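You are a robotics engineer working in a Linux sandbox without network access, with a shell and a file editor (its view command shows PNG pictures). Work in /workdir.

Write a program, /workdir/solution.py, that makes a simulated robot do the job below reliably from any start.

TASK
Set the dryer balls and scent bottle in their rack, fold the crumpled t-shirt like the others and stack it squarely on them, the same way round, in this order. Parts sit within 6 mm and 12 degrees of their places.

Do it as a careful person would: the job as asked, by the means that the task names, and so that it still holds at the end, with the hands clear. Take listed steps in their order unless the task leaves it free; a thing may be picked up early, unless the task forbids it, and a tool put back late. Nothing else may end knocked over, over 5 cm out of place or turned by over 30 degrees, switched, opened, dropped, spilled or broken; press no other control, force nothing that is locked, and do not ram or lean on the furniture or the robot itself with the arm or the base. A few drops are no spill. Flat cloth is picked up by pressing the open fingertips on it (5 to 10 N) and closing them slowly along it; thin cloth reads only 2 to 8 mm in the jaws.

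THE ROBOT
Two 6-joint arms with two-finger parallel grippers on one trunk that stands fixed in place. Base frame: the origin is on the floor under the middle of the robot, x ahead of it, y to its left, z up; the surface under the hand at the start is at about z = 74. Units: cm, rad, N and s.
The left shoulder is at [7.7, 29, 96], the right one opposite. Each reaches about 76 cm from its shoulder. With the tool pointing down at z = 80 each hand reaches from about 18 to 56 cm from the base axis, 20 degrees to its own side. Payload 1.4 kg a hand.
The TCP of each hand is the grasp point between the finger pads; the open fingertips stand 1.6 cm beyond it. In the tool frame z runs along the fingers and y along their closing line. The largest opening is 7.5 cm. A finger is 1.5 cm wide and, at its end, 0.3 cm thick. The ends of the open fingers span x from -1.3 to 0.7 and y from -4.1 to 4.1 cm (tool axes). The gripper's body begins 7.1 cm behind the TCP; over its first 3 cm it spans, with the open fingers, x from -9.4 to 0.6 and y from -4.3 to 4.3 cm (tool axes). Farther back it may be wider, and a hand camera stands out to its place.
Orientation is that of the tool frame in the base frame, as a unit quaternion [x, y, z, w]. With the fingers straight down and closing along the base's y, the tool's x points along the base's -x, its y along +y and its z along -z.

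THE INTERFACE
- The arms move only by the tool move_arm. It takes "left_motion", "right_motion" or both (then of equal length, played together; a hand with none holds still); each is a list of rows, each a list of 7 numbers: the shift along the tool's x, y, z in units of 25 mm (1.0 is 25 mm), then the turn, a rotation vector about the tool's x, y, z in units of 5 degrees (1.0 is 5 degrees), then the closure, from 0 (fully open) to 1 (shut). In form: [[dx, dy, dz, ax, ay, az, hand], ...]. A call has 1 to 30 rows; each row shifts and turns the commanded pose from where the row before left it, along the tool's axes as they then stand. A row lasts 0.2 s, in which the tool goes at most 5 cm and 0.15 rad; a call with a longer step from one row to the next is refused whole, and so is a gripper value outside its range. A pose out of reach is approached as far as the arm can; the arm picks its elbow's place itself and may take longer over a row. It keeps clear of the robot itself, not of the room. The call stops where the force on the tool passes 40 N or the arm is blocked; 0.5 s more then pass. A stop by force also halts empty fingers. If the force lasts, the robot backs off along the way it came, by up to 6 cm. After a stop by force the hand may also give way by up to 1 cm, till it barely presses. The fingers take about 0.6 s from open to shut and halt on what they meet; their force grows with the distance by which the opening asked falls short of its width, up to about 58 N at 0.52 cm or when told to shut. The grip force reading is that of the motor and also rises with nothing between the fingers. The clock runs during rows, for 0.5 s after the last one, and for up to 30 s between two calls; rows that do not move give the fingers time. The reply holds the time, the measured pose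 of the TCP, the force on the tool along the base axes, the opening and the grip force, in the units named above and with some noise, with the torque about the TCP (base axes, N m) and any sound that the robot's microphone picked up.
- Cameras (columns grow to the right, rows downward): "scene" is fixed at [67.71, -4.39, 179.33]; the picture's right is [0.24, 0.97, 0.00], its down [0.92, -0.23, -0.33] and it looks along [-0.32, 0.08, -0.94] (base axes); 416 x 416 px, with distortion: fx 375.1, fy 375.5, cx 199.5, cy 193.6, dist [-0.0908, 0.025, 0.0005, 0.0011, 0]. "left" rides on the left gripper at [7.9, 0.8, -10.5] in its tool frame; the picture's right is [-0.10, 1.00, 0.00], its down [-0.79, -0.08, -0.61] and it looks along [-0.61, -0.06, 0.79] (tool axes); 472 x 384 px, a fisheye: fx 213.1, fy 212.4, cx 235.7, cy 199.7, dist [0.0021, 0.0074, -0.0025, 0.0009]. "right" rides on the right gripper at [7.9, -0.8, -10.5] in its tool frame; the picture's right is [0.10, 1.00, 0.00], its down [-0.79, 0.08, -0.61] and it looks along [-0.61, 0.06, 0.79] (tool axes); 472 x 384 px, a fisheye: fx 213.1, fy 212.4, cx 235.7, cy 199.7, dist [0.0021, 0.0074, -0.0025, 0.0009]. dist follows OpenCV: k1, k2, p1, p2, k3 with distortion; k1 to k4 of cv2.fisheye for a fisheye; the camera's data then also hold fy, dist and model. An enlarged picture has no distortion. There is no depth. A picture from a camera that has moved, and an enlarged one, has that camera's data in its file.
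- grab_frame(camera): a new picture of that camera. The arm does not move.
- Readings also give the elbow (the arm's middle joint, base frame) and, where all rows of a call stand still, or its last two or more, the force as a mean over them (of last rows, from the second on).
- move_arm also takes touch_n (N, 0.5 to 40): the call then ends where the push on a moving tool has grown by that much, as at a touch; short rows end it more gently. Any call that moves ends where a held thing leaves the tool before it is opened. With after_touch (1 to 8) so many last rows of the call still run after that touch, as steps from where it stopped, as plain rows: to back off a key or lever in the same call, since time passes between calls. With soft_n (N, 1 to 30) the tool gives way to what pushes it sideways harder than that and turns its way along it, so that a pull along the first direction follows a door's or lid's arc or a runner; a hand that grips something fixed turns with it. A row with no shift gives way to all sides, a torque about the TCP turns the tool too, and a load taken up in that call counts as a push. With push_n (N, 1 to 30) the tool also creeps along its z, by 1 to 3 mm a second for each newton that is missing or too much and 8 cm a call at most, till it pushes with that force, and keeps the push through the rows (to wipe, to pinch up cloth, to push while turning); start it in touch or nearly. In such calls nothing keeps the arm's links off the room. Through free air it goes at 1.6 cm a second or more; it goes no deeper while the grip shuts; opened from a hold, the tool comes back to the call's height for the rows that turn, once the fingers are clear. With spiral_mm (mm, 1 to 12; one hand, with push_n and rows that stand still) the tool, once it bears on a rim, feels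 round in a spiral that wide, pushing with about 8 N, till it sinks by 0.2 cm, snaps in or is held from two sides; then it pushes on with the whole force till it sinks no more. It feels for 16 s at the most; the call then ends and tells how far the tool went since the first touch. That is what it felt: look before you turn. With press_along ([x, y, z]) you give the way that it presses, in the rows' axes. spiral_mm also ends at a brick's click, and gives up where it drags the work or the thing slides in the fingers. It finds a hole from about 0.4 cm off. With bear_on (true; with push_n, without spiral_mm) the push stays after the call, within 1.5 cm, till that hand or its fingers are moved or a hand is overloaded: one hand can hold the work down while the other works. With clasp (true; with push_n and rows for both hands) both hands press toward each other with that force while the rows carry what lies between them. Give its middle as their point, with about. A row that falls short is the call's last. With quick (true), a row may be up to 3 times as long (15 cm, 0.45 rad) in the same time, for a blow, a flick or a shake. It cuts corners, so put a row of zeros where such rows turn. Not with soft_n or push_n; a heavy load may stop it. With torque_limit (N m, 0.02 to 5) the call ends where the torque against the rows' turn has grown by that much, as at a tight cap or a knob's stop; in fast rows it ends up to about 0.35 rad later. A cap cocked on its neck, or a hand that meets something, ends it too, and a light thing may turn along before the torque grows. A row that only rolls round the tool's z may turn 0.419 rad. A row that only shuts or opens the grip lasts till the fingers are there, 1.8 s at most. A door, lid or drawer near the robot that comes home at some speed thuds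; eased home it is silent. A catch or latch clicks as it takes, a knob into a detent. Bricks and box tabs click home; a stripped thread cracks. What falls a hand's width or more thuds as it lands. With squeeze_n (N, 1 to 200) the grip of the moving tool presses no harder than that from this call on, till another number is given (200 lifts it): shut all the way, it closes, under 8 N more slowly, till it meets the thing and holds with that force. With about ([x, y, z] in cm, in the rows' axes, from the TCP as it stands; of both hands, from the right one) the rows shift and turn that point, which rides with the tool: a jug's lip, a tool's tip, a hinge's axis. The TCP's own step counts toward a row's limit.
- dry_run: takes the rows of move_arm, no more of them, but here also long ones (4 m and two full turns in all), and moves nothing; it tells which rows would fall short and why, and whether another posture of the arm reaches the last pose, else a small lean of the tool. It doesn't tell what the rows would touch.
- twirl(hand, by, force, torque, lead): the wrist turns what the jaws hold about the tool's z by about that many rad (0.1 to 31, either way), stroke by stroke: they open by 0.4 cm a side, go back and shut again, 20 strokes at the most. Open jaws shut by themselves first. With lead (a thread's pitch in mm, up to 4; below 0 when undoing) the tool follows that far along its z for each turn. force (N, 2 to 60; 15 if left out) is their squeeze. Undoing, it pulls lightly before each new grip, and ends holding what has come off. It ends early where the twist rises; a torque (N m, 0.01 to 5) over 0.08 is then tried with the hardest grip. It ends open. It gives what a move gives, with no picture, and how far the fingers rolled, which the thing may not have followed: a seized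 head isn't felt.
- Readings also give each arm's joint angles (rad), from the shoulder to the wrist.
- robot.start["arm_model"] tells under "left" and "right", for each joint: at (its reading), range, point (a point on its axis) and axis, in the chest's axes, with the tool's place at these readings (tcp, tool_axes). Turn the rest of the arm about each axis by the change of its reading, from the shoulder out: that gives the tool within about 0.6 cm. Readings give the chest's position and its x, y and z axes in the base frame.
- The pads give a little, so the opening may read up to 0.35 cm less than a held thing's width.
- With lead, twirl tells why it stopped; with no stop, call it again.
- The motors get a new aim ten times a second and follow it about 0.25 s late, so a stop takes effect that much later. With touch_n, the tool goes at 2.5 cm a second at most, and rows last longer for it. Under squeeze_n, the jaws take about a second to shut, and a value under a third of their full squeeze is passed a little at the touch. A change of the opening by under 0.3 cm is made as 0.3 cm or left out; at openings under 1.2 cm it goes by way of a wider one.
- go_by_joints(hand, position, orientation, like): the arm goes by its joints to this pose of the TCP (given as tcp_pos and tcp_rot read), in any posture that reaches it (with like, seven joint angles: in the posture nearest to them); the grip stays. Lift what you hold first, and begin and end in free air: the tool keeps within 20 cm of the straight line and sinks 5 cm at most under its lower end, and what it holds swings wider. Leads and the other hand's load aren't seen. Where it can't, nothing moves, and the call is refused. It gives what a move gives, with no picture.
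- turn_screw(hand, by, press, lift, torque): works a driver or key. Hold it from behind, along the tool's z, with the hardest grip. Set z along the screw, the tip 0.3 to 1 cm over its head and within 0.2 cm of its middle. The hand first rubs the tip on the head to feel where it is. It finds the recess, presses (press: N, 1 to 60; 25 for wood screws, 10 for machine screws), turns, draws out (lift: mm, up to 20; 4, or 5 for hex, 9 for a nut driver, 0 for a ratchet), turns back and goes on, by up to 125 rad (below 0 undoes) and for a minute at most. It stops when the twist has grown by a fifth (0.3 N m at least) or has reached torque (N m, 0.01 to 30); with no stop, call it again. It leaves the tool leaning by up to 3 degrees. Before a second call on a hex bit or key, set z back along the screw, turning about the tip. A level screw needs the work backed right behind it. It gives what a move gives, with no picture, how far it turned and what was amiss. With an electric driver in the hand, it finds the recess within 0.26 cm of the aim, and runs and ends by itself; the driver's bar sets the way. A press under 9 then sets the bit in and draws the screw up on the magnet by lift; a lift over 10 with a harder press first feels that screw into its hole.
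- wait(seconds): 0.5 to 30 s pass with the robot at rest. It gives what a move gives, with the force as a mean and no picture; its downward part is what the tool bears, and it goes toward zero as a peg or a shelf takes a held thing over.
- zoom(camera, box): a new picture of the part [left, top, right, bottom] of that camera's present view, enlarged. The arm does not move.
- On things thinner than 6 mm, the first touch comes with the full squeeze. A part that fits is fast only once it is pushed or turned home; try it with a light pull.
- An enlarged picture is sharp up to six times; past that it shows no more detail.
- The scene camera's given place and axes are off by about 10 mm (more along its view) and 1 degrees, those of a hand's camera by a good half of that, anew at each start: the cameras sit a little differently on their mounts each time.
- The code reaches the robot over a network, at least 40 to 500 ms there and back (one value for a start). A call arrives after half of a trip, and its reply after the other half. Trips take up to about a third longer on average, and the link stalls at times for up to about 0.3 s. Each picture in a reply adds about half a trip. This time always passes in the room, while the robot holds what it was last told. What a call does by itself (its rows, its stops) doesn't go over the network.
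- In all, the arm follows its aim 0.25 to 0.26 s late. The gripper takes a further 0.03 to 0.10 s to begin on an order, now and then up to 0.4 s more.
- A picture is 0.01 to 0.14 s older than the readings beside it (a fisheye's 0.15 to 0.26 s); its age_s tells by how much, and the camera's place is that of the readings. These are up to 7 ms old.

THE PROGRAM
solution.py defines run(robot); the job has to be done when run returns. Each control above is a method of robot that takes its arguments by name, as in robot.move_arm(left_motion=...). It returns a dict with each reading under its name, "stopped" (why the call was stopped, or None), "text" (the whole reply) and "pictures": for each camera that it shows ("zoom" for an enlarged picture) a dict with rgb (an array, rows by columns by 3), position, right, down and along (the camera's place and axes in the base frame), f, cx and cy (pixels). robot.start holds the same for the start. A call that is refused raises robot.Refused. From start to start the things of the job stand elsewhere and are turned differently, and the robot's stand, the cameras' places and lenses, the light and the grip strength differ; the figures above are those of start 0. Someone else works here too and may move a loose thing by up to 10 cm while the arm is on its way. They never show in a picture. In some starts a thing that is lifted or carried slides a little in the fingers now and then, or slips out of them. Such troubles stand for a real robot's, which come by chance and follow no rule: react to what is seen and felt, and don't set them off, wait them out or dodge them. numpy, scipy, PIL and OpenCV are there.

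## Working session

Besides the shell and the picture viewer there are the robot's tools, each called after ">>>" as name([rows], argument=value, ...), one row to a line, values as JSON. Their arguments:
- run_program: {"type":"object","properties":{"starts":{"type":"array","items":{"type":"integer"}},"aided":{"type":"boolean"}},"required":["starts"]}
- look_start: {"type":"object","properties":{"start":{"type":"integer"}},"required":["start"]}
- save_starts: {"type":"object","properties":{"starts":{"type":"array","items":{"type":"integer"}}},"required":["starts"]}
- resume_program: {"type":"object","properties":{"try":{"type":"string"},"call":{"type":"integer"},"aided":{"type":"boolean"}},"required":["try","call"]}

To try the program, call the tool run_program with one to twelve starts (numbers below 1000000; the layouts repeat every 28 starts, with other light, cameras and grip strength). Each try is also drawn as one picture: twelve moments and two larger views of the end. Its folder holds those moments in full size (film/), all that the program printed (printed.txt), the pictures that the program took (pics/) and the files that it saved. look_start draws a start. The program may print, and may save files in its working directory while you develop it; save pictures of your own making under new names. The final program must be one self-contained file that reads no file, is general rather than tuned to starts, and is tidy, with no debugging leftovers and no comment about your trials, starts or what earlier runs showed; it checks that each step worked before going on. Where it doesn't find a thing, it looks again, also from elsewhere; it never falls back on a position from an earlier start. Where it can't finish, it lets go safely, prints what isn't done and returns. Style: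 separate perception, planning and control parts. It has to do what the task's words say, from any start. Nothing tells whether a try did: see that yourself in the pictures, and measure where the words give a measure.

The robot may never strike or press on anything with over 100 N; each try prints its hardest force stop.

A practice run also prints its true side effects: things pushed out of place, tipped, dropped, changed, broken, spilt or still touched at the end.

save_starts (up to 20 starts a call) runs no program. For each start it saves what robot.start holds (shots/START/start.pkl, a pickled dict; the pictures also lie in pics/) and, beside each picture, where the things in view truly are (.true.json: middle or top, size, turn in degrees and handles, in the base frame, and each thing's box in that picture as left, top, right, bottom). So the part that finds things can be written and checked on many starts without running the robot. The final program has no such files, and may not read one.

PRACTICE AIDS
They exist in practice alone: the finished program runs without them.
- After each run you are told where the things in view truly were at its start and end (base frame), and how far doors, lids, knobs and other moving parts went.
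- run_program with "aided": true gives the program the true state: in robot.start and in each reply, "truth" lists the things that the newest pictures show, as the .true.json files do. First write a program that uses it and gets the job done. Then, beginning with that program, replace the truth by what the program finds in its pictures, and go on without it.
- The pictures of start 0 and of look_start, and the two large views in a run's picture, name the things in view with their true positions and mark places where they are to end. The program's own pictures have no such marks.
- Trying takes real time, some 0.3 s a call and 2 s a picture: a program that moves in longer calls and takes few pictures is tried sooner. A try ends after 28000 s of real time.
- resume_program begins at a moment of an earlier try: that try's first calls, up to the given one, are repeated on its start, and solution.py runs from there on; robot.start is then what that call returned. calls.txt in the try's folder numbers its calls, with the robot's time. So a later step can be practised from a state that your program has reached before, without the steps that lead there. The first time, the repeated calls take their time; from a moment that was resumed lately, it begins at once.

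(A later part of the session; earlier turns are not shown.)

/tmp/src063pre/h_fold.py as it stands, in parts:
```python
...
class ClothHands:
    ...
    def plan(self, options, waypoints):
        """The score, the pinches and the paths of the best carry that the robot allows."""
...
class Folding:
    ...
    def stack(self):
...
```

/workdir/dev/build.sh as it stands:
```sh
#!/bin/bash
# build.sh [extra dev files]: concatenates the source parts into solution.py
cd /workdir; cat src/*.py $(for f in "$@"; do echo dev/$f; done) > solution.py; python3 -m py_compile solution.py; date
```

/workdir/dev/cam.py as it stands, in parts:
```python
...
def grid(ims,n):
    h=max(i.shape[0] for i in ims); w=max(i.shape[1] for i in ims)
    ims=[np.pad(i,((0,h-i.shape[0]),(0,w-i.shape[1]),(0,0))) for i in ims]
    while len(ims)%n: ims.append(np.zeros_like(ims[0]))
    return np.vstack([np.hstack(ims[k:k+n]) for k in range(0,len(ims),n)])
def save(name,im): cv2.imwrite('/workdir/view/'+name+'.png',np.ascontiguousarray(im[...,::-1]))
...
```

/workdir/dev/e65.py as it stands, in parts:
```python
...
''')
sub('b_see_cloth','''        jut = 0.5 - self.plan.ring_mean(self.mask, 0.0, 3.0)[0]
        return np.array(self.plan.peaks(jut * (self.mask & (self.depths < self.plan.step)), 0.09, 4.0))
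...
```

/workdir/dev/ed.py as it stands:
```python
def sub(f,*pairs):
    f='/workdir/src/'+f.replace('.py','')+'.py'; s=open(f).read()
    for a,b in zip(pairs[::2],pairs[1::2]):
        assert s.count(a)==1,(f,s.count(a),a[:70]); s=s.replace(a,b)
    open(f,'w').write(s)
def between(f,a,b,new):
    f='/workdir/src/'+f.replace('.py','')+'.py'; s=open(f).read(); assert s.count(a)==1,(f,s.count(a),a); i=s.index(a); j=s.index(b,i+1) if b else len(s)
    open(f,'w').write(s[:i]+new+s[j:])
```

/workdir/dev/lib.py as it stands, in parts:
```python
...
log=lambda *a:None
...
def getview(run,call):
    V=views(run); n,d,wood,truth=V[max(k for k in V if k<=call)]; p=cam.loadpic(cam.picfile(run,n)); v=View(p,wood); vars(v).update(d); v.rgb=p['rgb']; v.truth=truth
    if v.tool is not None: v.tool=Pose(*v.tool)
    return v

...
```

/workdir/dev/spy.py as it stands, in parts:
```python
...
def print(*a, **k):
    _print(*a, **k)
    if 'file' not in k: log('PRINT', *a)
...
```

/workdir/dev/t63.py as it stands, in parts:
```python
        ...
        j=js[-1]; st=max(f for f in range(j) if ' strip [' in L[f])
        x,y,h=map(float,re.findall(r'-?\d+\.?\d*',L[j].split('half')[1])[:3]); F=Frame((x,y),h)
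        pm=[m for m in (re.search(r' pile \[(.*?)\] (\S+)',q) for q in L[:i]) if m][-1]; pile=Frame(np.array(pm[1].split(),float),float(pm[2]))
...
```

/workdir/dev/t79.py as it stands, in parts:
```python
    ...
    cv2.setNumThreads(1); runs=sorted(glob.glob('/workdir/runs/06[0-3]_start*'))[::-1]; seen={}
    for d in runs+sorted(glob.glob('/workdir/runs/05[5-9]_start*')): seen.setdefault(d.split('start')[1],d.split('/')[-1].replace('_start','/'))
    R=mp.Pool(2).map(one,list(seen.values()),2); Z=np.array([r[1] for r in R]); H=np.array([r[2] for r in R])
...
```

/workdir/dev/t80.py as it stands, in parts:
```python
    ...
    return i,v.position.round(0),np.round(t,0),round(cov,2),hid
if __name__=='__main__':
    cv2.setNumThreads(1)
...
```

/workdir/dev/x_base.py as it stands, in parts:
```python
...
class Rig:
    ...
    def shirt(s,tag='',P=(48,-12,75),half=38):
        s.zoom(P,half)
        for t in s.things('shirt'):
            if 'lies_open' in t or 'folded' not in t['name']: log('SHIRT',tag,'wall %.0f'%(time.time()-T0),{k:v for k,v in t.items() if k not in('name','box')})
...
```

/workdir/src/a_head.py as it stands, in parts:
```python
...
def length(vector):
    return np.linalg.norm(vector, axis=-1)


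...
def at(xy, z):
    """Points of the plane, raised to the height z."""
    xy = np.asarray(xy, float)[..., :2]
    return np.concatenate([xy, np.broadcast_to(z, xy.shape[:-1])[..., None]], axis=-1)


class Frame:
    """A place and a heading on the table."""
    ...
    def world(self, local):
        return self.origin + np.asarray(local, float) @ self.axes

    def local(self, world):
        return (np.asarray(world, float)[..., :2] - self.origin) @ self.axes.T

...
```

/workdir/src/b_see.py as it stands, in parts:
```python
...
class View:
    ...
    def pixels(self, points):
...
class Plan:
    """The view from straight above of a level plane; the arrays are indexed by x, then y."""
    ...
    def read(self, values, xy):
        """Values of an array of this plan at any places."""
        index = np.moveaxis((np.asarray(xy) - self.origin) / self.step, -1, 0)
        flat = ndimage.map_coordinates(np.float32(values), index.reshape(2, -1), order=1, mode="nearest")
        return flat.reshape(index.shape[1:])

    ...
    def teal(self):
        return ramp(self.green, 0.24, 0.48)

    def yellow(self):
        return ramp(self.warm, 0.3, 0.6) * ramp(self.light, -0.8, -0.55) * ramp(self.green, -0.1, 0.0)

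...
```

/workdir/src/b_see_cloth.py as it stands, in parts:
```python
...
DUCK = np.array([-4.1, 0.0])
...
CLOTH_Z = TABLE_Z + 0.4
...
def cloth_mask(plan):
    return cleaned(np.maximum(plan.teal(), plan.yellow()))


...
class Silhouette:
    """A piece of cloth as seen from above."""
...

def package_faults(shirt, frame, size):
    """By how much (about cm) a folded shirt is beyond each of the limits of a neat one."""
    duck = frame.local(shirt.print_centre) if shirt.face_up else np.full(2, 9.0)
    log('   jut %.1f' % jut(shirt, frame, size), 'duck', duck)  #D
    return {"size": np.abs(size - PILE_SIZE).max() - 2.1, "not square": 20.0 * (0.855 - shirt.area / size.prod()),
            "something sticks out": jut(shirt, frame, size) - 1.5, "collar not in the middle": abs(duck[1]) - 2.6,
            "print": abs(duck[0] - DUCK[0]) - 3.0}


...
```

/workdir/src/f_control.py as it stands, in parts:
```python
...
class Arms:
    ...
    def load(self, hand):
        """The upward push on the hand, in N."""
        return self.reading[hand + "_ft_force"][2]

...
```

```bash
cd /workdir; ls runs/063_start32 runs/063_start32/film; sed -n 185,215p runs/063_start32/log.txt | cut -c1-220; cat dev/sv.py; cat dev/hv.py
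```

```text
runs/063_start32:
calls.txt
film
film.png
log.txt
marks.txt
pics
printed.txt
solution.py
views.pkl

runs/063_start32/film:
00_0s.png
01_35s.png
02_83s.png
03_119s.png
04_189s.png
05_270s.png
06_369s.png
07_468s.png
08_563s.png
09_609s.png
10_711s.png
11_808s.png
414 710.6    half [27.2  0. ] -0.5 strip 42.9 [ 1.3  6.3  2.2 -7.2]
417 720.5    sight left [58.1  5.9] guess [-2.6  0.2 -0. ] offset [-1.4  0.3 -0.1] 1.00
418 720.5    sight right [58.  -7.3] guess [ 1.   0.2 -0. ] offset [ 0.7 -0.1  0.3] 1.00
420 723.9    sight left [58.1  5.9] guess [-2.6  0.2 -0. ] offset [-0.5  0.1  0. ] 1.00
421 723.9    sight right [58.  -7.3] guess [ 1.   0.2 -0. ] offset [0.7 0.1 0.3] 1.00
422 728.1   pinch {'left': (array([28.5,  6.3]), 259, 31, 0.6), 'right': (array([29.3, -7.2]), 279, -24, 0.7)}
424 730.2    sight left [28.5  6.3] guess [-0.6 -0.4 -0. ] offset [ 0.4  0.3 -0.4] 1.00
425 730.2    sight right [29.3 -7.2] guess [-0.1  1.5  0. ] offset [ 0.7 -0.1  0.3] 1.00
429 737.0    press {'left': 'r32 0.0/3 0.1/4s 0.7/10', 'right': 'r33 0.2/1 0.5/7s 1.0/9'}
430 737.0    miss left [ 0.4  0.  -0. ] 1.00 z 73.4
431 737.0    miss right [ 0.2 -0.1 -0. ] 1.00 z 74.1
432 741.3    shut [0.11, 0.22]
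433 743.7    carried {'left': (array([-0.1,  0.4, -0.7]), 0.11), 'right': (array([-0.2,  0.1, -0.7]), 0.18)}
434 743.7    hem 30.2 aside -1.1 TRUE c [38.  -3.  79.1] open 0.36 neck [24.6 -6.1 89.7] top 93.0 wall 1311
436 749.6    carried {'left': (array([-0.1, -0.1,  0.7]), 0.11), 'right': (array([0.1, 0.1, 0.2]), 0.18)}
441 758.6    jut 0.6 duck [-7.  -0.3]
441 758.6 package [47.9 -2.7] 7.0 size [21.4 19.1] fill 0.92 TRUE c [47.5 -3.5 75.8] open 0.25 neck [55.6 -7.5 77.4] top 80.5 wall 1345
443 762.3 pile [ 48.9 -39.6] 16.4 match 0.87 1.00 TRUE-seen [0.3 0.1] -0.4
445 767.6    grip [-8.8 -6.6]
445 767.6    direction 23
445 767.6   pinch {'right': (array([ 40. , -10.3]), -46, 0, 0.9)}
447 774.3    sight right [ 40.  -10.3] guess [ 0.8  0.1 -0. ] offset [ 0.9 -0.   1. ] 0.86
451 780.4    press {'right': 'r40 0.6/2 0.7/4s 1.1/5'}
452 780.4    miss right [-0.7  0.2  0. ] 0.87 z 74.7
453 783.5    shut [0.55]
455 791.5    carried {'right': (array([ 0.1,  0.1, -0.3]), 0.52)}
460 800.5    overhangs [-0.6  1.3  0.6 -0.3] edges [-10.8  -9.2  11.    9.1] duck [ 2.5 -0.4]
460 800.5 over [ 0.7 -1. ] -0.8 ON PILE centre [-0.3 -0.6] neck [10.4 -1.9] corners [-9.3 -8.   9.  -9.1 10.8  7.9 -8.9  8.5] hem [10.9  2.2  4.3 -7.7]
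463 806.6    cap offset [0.  0.1] 1.17 0.85 TRUE middle-socket [ 0.2 -0.  -1.3] tilt 0
463 806.6 PRINT Done.
# sv.py RUN/START:k,k ... : the shirt at the k-th look of the spreading
exec(open('/workdir/dev/lib.py').read())
import sys
ims=[]; n=5
for a in sys.argv[1:]:
    if a.startswith('n='): n=int(a[2:]); continue
    r,ks=a.split(':')
    L=[l for l in open('/workdir/runs/'+r.replace('/','_start')+'/log.txt') if re.search(r'^\d+ +[\d.]+ shirt \[',l)]
    for k in map(int,ks.split(',')):
        l=L[k]; call=int(l.split()[0]); c=np.array(re.search(r'shirt \[(.*?)\]',l)[1].split(),float)
        v=zoomview(r,call); plan=Plan(v,c,29,CLOTH_Z,1.0/(0.75*7.5/1 if n>5 else 0.75*7.5*5/n*1.0)); im=show(plan); im=(255*(im/255.)**.7).astype(np.uint8)
        m=re.search(r'area (\d+) collar \[.*?\] (-?\d+) ([\d.]+) body \[.*?\] (-?\d+) ([\d.]+)',l)
        cv2.putText(im,f'{r}:{k} {m[1]} {m[3]} {m[5]}',(4,14),0,.45,(255,255,0)); ims.append(im)
cam.save('a',cam.grid(ims,min(n,len(ims))))
# hv.py RUN/START:call,call ... : the pictures at these calls
exec(open('/workdir/dev/lib.py').read())
import sys
ims=[]; o=dict(n='4',c='100,120,380,384',s='1.35')
for a in sys.argv[1:]:
    if '=' in a: o[a[0]]=a[2:]; continue
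for a in sys.argv[1:]:
    if '=' in a: continue
    r,ks=a.split(':')
    for k in map(int,ks.split(',')):
        v=getview(r,k); im=v.rgb; l,t,rr,b=map(int,o['c'].split(','))
        im=im[t:b,l:rr] if im.shape[1]==472 else cv2.resize(im,(rr-l,b-t),interpolation=cv2.INTER_AREA)
        s=float(o['s']); im=cv2.resize(im,None,fx=s,fy=s,interpolation=cv2.INTER_CUBIC); im=(255*(im/255.)**.7).astype(np.uint8)
        cv2.putText(im,f'{r}:{k}',(4,14),0,.45,(255,255,0)); ims.append(im)
cam.save('a',cam.grid(ims,min(int(o['n']),len(ims))))
```

View /workdir/runs/063_start32/film.png

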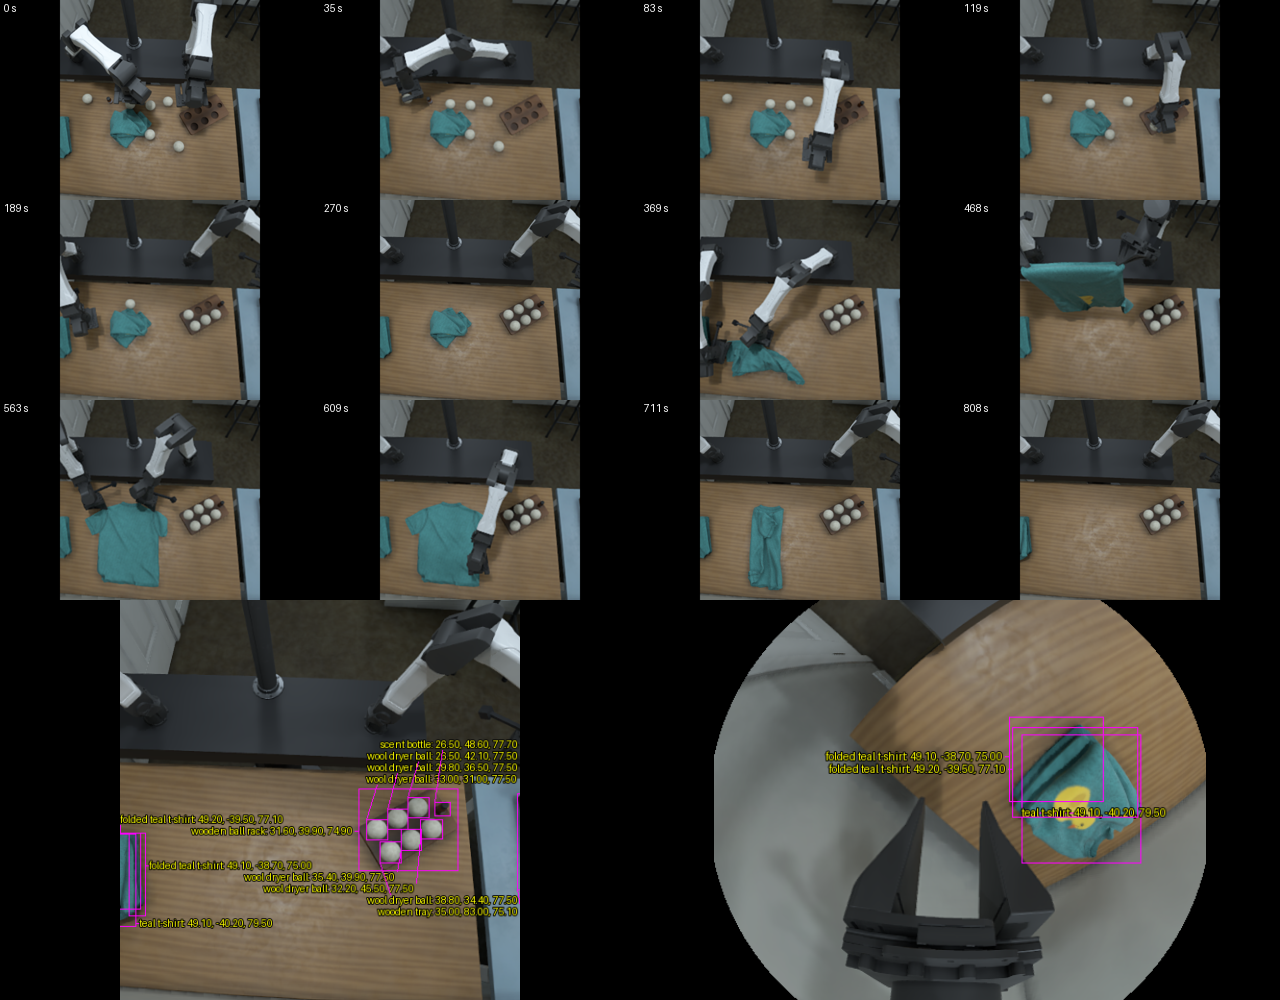

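```bash
cd /workdir/dev; cat > t82.py <<'EOF'
from lib import *
import multiprocessing as mp,sys
def nums(s): return np.array(re.findall(r'-?\d+\.?\d*',s),float)
def items():
    out=[]
    for d in sorted(glob.glob('/workdir/runs/05[5-9]_start*')+glob.glob('/workdir/runs/06*_start*')):
        if not os.path.exists(d+'/log.txt'): continue
        L=open(d+'/log.txt').read().splitlines(); r=d.split('/')[-1].replace('_start','/')
        for i,l in enumerate(L):
            if ' package [' not in l: continue
            hs=[j for j in range(i) if re.search(r'   half \[',L[j])]
            if not hs: continue
            seg=L[hs[-1]:i]; 
            if any(' package [' in x for x in seg): continue
            sh=[nums(x.split('shut')[1]) for x in seg if ' shut [' in x]
            if not sh or len(sh[0])!=2: continue
            car=[x for x in seg if ' carried ' in x]
            ops=[float(a) for a in re.findall(r'\), ([\d.]+)\)',car[-1])]
            out.append((r,int(l.split()[0]),nums(l.split('package')[1])[:5],sh[0],ops,float(re.search(r'top ([\d.]+)',l)[1]),len(sh)))
    return out
import os
def one(it):
    r,n,p,sh,ops,top,ns=it
    v=getview(r,n); F=Frame(p[:2],p[2]); plan=Plan(v,p[:2],17,CLOTH_Z,0.25); m=ndimage.binary_fill_holes(cloth_mask(plan)); lab,c=ndimage.label(m); m=lab==lab[lab.shape[0]//2,lab.shape[1]//2]
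    S=Silhouette(plan,m); area=(plan.yellow()*m).sum()*plan.step**2
    loc=F.local(plan.xy); inner=(S.depths>1.8)&~ndimage.binary_dilation(plan.yellow()>0.1,iterations=3)&(plan.teal()>.5)&(length(loc-(p[3]/2,0))>7.5)
    L=cv2.GaussianBlur(plan.light,(0,0),1.0); 
    dev=np.abs(L-np.median(L[inner]))[inner]
    valley=(ndimage.grey_closing(L,size=(9,9))-L)[inner]
    g=(14-(np.arange(140)+.5)/5); P=F.world(np.stack(np.meshgrid(g,g,indexing='ij'),-1)); uv=v.pixels(at(P,75.)).astype(np.float32)
    im=cv2.remap(v.rgb,uv[...,0],uv[...,1],cv2.INTER_CUBIC); im=(255*(im/255.)**.7).astype(np.uint8)
    return dict(r=r,n=n,size=p[3:5],sh=sh,ops=ops,top=top,area=area,dev=np.percentile(dev,90),val=(valley>0.12).sum()*plan.step**2,im=im,duck=F.local(S.print_centre),ns=ns)
if __name__=='__main__':
    cv2.setNumThreads(1); R=mp.Pool(2).map(one,items(),2); pickle.dump(R,open('/tmp/pk.pkl','wb')); print(len(R))
    for k in ('area','dev','val','top'): print(k,np.percentile([r[k] for r in R],(0,5,10,25,50,75,90,95,100)))
    R.sort(key=lambda r:-r['val']); ims=[]
    for r in R[:30]+R[40::5][:10]:
        im=cv2.resize(r['im'],None,fx=1.25,fy=1.25); cv2.putText(im,f"{r['r']} {r['ops']}",(2,10),0,.38,(255,255,0)); cv2.putText(im,f"v{r['val']:.0f} d{r['dev']:.2f} a{r['area']:.0f} t{r['top']-74:.1f}",(2,170),0,.38,(255,255,255)); ims.append(im)
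    cam.save('a',cam.grid(ims,8))
EOF
python t82.py
```

```text
55
area [ 0.   22.76 27.27 30.11 33.56 36.43 38.16 39.06 40.11]
dev [0.07 0.08 0.08 0.1  0.12 0.15 0.24 0.24 0.28]
val [ 0.06  0.23  0.44  1.62  6.31 14.06 24.23 29.21 43.56]
top [77.8  77.9  78.1  78.6  79.   79.4  80.1  80.36 82.5 ]
```

View /workdir/view/a.png

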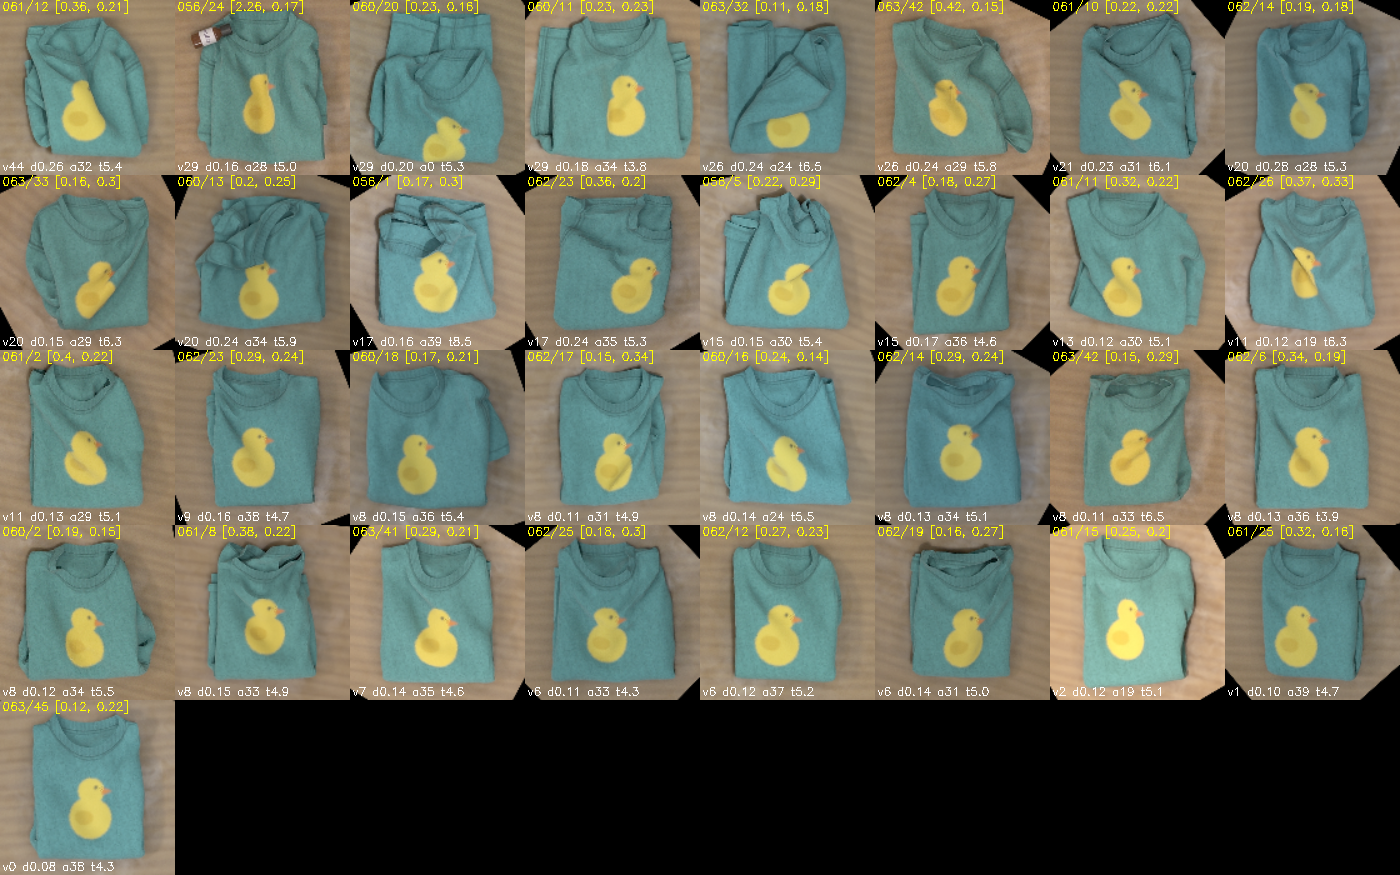

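```bash
cd /workdir; cat > /tmp/e2.py <<'EOF'
import sys; sys.path.insert(0,'/workdir/dev')
from ed import *
sub('b_see_cloth','''def package_faults(shirt, frame, size):''','''def crease_area(shirt, frame, size):
    """How much (sq cm) of a folded shirt's top is shaded by creases, leaving out its rim, its collar and its print."""
    plan = shirt.plan
    plain = (shirt.depths > 1.8) & (length(plan.xy - frame.world((size[0] / 2, 0.0))) > 7.5)
    plain &= (plan.teal() > 0.5) & ~ndimage.binary_dilation(plan.yellow() > 0.1, iterations=3)
    light = cv2.GaussianBlur(plan.light, (0, 0), 1.0)
    return (plain & (ndimage.grey_closing(light, size=(9, 9)) - light > 0.12)).sum() * plan.step ** 2


def package_faults(shirt, frame, size):''',
''''duck', duck)  #D
    return {''',''''duck', duck, 'creases %.0f' % crease_area(shirt, frame, size))  #D
    return {''',
'''"print": abs(duck[0] - DUCK[0]) - 3.0}''','''"print": abs(duck[0] - DUCK[0]) - 3.0, "not smooth": (crease_area(shirt, frame, size) - 14.0) / 20.0}''')
EOF
python /tmp/e2.py; python - <<'EOF'
import pickle,re
R=pickle.load(open('/tmp/pk.pkl','rb')); R.sort(key=lambda r:-r['val'])
for r in R[:26]:
    L=open('/workdir/runs/'+r['r'].replace('/','_start')+'/log.txt').read().splitlines()
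    i=[k for k,l in enumerate(L) if l.startswith(str(r['n'])+' ') and ' package [' in l][0]
    h=[k for k in range(i) if '   half [' in L[k]][-1]
    hem=[l for l in L[h:i] if '  hem ' in l][-1]
    print(r['r'],'%.0f'%r['val'],r['sh'],L[h].split('half')[1][:60],hem.split('hem')[1][:18],'|',L[i].split('package')[1][:18],'REJ '+L[i+1].split('anew:')[1] if i+1<len(L) and 'anew' in L[i+1] else '')
EOF
bash dev/build.sh spy.py; timeout 500 python dev/mock.py 2>&1 | tail -2
```

```text
061/12 44 [0.38 0.21]  [31.4 -5.2] 2.3 strip 40.7 [ 2.1  6.3  1.7 -7.1]  28.1 aside 1.0 TR |  [53.4 -4.2] -2.7  
056/24 29 [2.26 0.17]  [26.7  0.5] -2.0 strip 43.1 {'left': array([29.8,  7.6, 74.  30.9 aside 0.4 TR |  [51.5  0.7] -6.5  
060/20 29 [0.   0.16]  [ 27.8 -24.1] 17.7 strip 44.0 [ 1.1  6.3  0.7 -5.6]  22.4 aside 4.3 TR |  [ 44.3 -14.1] 14. REJ  size, not square, collar not in the middle, print.
060/11 29 [0.   0.23]  [26.9 -9.5] -6.3 strip 41.5 [ 1.3  5.6  0.5 -6.7]  31.1 aside 4.2 TR |  [49.7 -7.6] 0.7 s REJ  size, collar not in the middle.
063/32 26 [0.11 0.22]  [27.2  0. ] -0.5 strip 42.9 [ 1.3  6.3  2.2 -7.2]  30.2 aside -1.1 T |  [47.9 -2.7] 7.0 s 
063/42 26 [0.   0.18]  [34.  -1.3] -0.7 strip 42.1 [ 2.3  7.1  0.8 -6.2]  29.0 aside 2.0 TR |  [56.2 -0.5] -15.2 REJ  size, not square.
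061/10 21 [0.22 0.22]  [28.9 -5.8] 0.9 strip 43.0 [ 2.   6.8  0.8 -6. ]  28.7 aside 1.5 TR |  [51.4 -2.8] -1.1  
062/14 20 [0.2  0.19]  [32.6  2.8] -4.7 strip 41.6 [ 1.7  6.5  1.1 -5.7]  30.4 aside 2.2 TR |  [54.8  3.8] -9.7  
063/33 20 [0.16 0.3 ]  [ 28.4 -37.7] 29.8 strip 41.5 [ 2.   6.1  1.9 -7.2]  29.8 aside -0.8 T |  [ 47.9 -28. ] 34. 
060/13 20 [0.2  0.25]  [ 30.1 -22. ] 7.0 strip 43.1 [ 1.8  7.1  1.5 -7. ]  30.9 aside -1.3 T |  [ 50.7 -19.9] 10. REJ  size.
056/1 17 [0.2 0.3]  [29.4 -1.4] 7.7 strip 44.6 {'left': array([30.1,  6. , 74.   21.9 aside -5.7 T |  [47.4 -4.2] 17.2  
062/23 17 [0.36 0.2 ]  [28.5  0.2] -5.2 strip 43.1 [ 2.2  5.8  1.3 -7.2]  30.8 aside -0.9 T |  [50.9 -3.1] -6.7  REJ  collar not in the middle.
056/5 15 [0.   0.29]  [ 30.8 -34.9] 23.7 strip 42.4 {'left': array([ 29.4, -27.6,  29.4 aside -0.7 T |  [ 51.7 -28.3] 21. REJ  not square.
062/4 15 [0.02 0.27]  [26.6 -1.4] 0.6 strip 43.9 [ 0.9  5.6  2.3 -6.1]  30.0 aside -1.2 T |  [48.8 -3.3] 4.6 s 
061/11 13 [0.09 0.22]  [26.4 -7.6] 2.0 strip 42.5 [ 1.5  6.9  2.1 -7.2]  28.2 aside 1.7 TR |  [45.8 -4.9] 4.5 s REJ  size, not square, collar not in the middle.
062/26 11 [0.37 0.33]  [27.8 -3.7] 1.8 strip 42.2 [ 2.8  7.2  1.5 -6.7]  28.7 aside 0.4 TR |  [49.8 -2.1] -6.7  
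061/2 11 [0.   0.25]  [ 29.5 -25. ] 17.5 strip 44.4 [ 1.6  7.1  1.2 -6.8]  30.5 aside 1.8 TR |  [ 50.7 -16.9] 9.5 
062/23 9 [0.29 0.24]  [28.8 -9.2] 7.8 strip 41.7 [ 0.6  5.6  2.3 -6.8]  29.4 aside -1.2 T |  [50.8 -7.7] 2.8 s 
060/18 8 [0.17 0.21]  [ 26.3 -25.1] 13.0 strip 47.3 [ 4.5  7.2  4.9 -5.6]  30.3 aside -2.2 T |  [ 48.8 -23.6] 11. REJ  size, not square, something sticks out, collar not in the middle.
062/17 8 [0.19 0.  ]  [27.6 -0.5] -4.1 strip 42.5 [ 1.8  6.5  0.8 -5.9]  28.8 aside -1.6 T |  [48.7 -3.2] -4.6  
060/16 8 [0.26 0.16]  [ 31.9 -23.1] 14.4 strip 43.1 [ 1.7  6.9  0.7 -6.2]  31.7 aside 2.0 TR |  [ 52.8 -15.3] 5.9 
062/14 8 [0.29 0.24]  [32.4  0.9] -2.7 strip 43.7 [ 1.6  6.7  2.7 -6.9]  30.1 aside 0.1 TR |  [55.5 -0.6] -5.2  
063/42 8 [0.18 0.29]  [33.1 -3. ] 6.2 strip 44.0 [ 2.3  6.6  2.4 -7.2]  30.4 aside -0.9 T |  [55.  -2.2] 5.2 s 
062/6 8 [0.  0.2]  [ 29.4 -24.5] 19.4 strip 43.4 [ 1.6  6.6  2.2 -7.2]  29.6 aside 1.6 TR |  [ 50.1 -16.2] 15. 
060/2 8 [0.19 0.15]  [ 30.  -25.6] 23.2 strip 43.2 [ 1.8  6.8  0.5 -5.7]  31.1 aside 2.0 TR |  [ 50.2 -15.3] 12. REJ  size, not square.
061/8 8 [0. 0.]  [ 29.4 -16.5] 12.6 strip 41.3 [ 0.8  6.   0.6 -6. ]  29.5 aside 0.6 TR |  [ 51.1 -11.1] 5.1 
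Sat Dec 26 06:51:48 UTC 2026
150   0.0 PRINT Folding the shirt anew: it did not lie square on the pile.
['the shirt is not folded and stacked'] 9.909894943237305
```

```bash
cd /workdir/dev; cat > t83.py <<'EOF'
from lib import *
import sys
R=pickle.load(open('/tmp/pk.pkl','rb'))
def nums(s): return np.array(re.findall(r'-?\d+\.?\d*',s),float)
def top(v,F,z=74.5,a=(-6,48),b=16,s=4.6):
    A=a[1]-(np.arange(int((a[1]-a[0])*s))+.5)/s; B=b-(np.arange(int(2*b*s))+.5)/s
    uv=v.pixels(at(F.world(np.stack(np.meshgrid(A,B,indexing='ij'),-1)),z)).astype(np.float32)
    im=cv2.remap(v.rgb,uv[...,0],uv[...,1],cv2.INTER_CUBIC); im=(255*(im/255.)**.7).astype(np.uint8); im[::6,im.shape[1]//2]=(255,0,0); return im
ims=[]
for name in sys.argv[1:]:
    r=max((r for r in R if r['r']==name),key=lambda r:r['val'])
    L=open('/workdir/runs/'+name.replace('/','_start')+'/log.txt').read().splitlines()
    i=[k for k,l in enumerate(L) if l.startswith(str(r['n'])+' ') and ' package [' in l][0]
    h=[k for k in range(i) if '   half [' in L[k]][-1]; hem=[l for l in L[h:i] if '  hem ' in l][-1]
    f=nums(L[h].split('half')[1]); F=Frame(f[:2],f[2])
    row=[top(getview(name,int(x.split()[0])),F) for x in (L[h],hem,L[i])]
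    cv2.putText(row[0],name+' v%.0f'%r['val'],(2,12),0,.45,(255,255,0)); ims+=row
    print(name,[l.split('carried')[1].replace('array','') for l in L[h:i] if 'carried' in l],[l.split('miss')[1] for l in L[h:i] if ' miss ' in l])
cam.save('a',cam.grid(ims,9))
EOF
python t83.py 061/12 061/10 062/14 063/33 062/4 063/42 062/26 061/11 063/32 063/45 063/57 063/41; grep -n "NECK_LIFT\|def half_fold_stations" -A12 /workdir/src/e_plan_cloth.py | sed -n 1,75p
```

```text
061/12 [" {'left': (([-0. , -0. , -0.7]), 0.38), 'right': (([-0.2,  0. , -0.4]), 0.21)}", " {'left': (([ 0.4, -0.2,  0.3]), 0.36), 'right': (([-0.3,  0.3,  0.6]), 0.21)}"] [' left [ 0.1  0.9 -0. ] 1.00 z 74.4', ' right [ 0.3 -0.  -0. ] 0.80 z 73.5', ' left [-0.4  0.6 -0. ] 1.00 z 74.4']
061/10 [" {'left': (([ 0.2, -0.3, -0.6]), 0.22), 'right': (([ 0.4, -0.6,  0.9]), 0.22)}", " {'left': (([ 0. , -0.2, -0.5]), 0.22), 'right': (([0.2, 0.3, 1.6]), 0.22)}"] [' left [-0.7  0.3 -0. ] 1.00 z 74.8', ' right [ 0.  -0.4 -0. ] 0.93 z 74.0']
062/14 [" {'left': (([-0.3,  0.1, -0.6]), 0.19), 'right': (([ 0.3, -0.4, -0.8]), 0.18)}", " {'left': (([-0.4, -0.2,  0.5]), 0.19), 'right': (([-0.3,  0.2,  0.3]), 0.18)}"] [' left [ 0.2 -0.1  0. ] 1.00 z 74.4', ' right [ 0.3 -0.5 -0. ] 1.00 z 74.8']
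063/33 [" {'left': (([-1.1,  1.1,  0.4]), 0.16), 'right': (([-0.1,  0.4, -0.4]), 0.3)}", " {'left': (([-0.1, -0.4,  3.2]), 0.16), 'right': (([0.3, 0.3, 0.8]), 0.3)}"] [' left [ 0.4  0.  -0. ] 1.00 z 75.5', ' right [ 0.2 -0.1  0. ] 1.00 z 74.0']
062/4 [" {'left': (([-0. , -0. , -0.5]), 0.18), 'right': (([-0.3, -1. ,  0.2]), 0.27)}", " {'left': (([-0.2, -0.2,  0.7]), 0.18), 'right': (([0.3, 0.1, 2.1]), 0.27)}"] [' left [ 0.2 -0.1 -0. ] 1.00 z 73.2', ' right [ 0.2 -0.3  0. ] 1.00 z 74.1', ' left [-0.3 -0.   0. ] 1.00 z 73.2', ' left [ 0.1  0.3 -0. ] 1.00 z 73.3']
063/42 [" {'left': (([ 0. ,  0.1, -0.7]), 0.42), 'right': (([ 0. ,  0.1, -0.9]), 0.15)}", " {'left': (([ 0.2, -0.2,  0.3]), 0.42), 'right': (([0.1, 0.2, 0.5]), 0.15)}"] [' left [0.1 0.1 0. ] 1.00 z 74.5', ' right [-0.  -0.3  0. ] 1.00 z 74.7', ' left [-0.8  0.2 -0. ] 1.00 z 74.6']
062/26 [" {'left': (([-0. ,  0. , -0.7]), 0.37), 'right': (([-0.1,  0.1, -0.6]), 0.33)}", " {'left': (([-0. , -0.3,  0.5]), 0.37), 'right': (([-0.1,  0.1,  0.4]), 0.33)}"] [' left [ 0.7  1.  -0. ] 1.00 z 74.4', ' right [-0.2 -0.1 -0. ] 0.87 z 74.3', ' left [-0.2  0.4 -0. ] 1.00 z 74.4']
061/11 [" {'left': (([ 0.4, -0.4,  0.1]), 0.32), 'right': (([-0.2,  0. , -0.4]), 0.22)}", " {'left': (([ 0.2, -0.9,  1.3]), 0.32), 'right': (([-0.2,  0.7,  0.7]), 0.22)}"] [' left [ 0.2 -0.  -0. ] 1.00 z 73.2', ' right [0.5 0.1 0. ] 0.87 z 74.0', ' left [-0.3  0.7  0. ] 0.95 z 73.4']
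063/32 [" {'left': (([-0.1,  0.4, -0.7]), 0.11), 'right': (([-0.2,  0.1, -0.7]), 0.18)}", " {'left': (([-0.1, -0.1,  0.7]), 0.11), 'right': (([0.1, 0.1, 0.2]), 0.18)}"] [' left [ 0.4  0.  -0. ] 1.00 z 73.4', ' right [ 0.2 -0.1 -0. ] 1.00 z 74.1']
063/45 [" {'left': (([-0.2,  0.1, -0.4]), 0.12), 'right': (([-0. , -0.1, -0.6]), 0.22)}", " {'left': (([-0.4, -0.2,  0.9]), 0.12), 'right': (([-0.2,  0.3,  0.6]), 0.22)}"] [' left [ 0.   0.1 -0. ] 1.00 z 74.4', ' right [ 0.2 -0.1  0. ] 1.00 z 73.6', ' left [-0.8  0.3  0. ] 1.00 z 74.4', ' left [ 0.3 -0.4  0. ] 1.00 z 74.4']
063/57 [" {'left': (([-0.3, -0.2, -0.3]), 0.22), 'right': (([ 0. , -0.1, -0.6]), 0.28)}", " {'left': (([-0.2, -0. ,  0.6]), 0.22), 'right': (([-0.1,  0.4,  0.7]), 0.28)}"] [' left [0.1 0.2 0. ] 1.00 z 73.8', ' right [ 0.2 -1.2 -0. ] 1.00 z 74.6', ' right [-0.6 -0.4 -0. ] 1.00 z 74.7']
063/41 [" {'left': (([-0.1,  0.3, -1.2]), 0.29), 'right': (([ 0.1,  0.1, -0.7]), 0.21)}", " {'left': (([0.2, 0.1, 0.4]), 0.29), 'right': (([-0.1, -0.3,  0.2]), 0.21)}"] [' left [ 0.4  2.2 -0. ] 1.00 z 76.0', ' right [ 0.  -0.1 -0. ] 1.00 z 74.1', ' left [ 0.2  0.3 -0. ] 1.00 z 76.1', ' left [-0.5  0.6  0. ] 1.00 z 76.1']
10:NECK_LIFT = [(2.3, 79.0, 0.0), (0.5, 86.0, 0.3), (-0.5, 93.0, 0.3)]
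11-SHAKE_WIDTH, SHOULDER_GRIP, NECK_GRIP = 35.0, 13.8, 7.2
12-SHOULDER_REACHES = (10.0, 8.5, 7.0)
13-CORNER_PULL, USUAL_BITE, BITE_DEPTH = np.array([0.6, 0.1]), 0.63, 6.0
14-HEAP_AREA, HEAP_DIRECTIONS = 450.0, (125.0, 192.0)
15-TRAIL, LAST_LEG, EDGE_TURN = 9.0, 20.0, 4.5
16-
17-Pinch = namedtuple("Pinch", "score spot pose yaw tilt outward")
18-Waypoint = namedtuple("Waypoint", "point turn lean")
19-Hold = namedtuple("Hold", "name spots lay")
20-
21-
22-def fingertip(rot):
--
219:def half_fold_stations(end):
220-    """The arc that carries the raised neck over the fold, down to so far along the shirt."""
221-    arc = [(end - 20.5 + 20.0 * math.sin(angle), 75.5 + 18.0 * math.cos(angle), 0.3 + 0.55 * math.sin(angle))
222-           for angle in np.radians([10, 30, 55, 75])]
223-    return arc + [(end, 76.0, 1.0)]
224-
225-
226-def drag_waypoints(package, grip, pile, direction):
227-    """A way that draws a folded shirt by a grip at its corner onto the pile. Its last leg comes from this direction of the pile's frame.
228-
229-    The hand turns as the shirt trails behind it."""
230-    goal = grip + CORNER_PULL
231-    x, y = goal + LAST_LEG * unit(direction)
```

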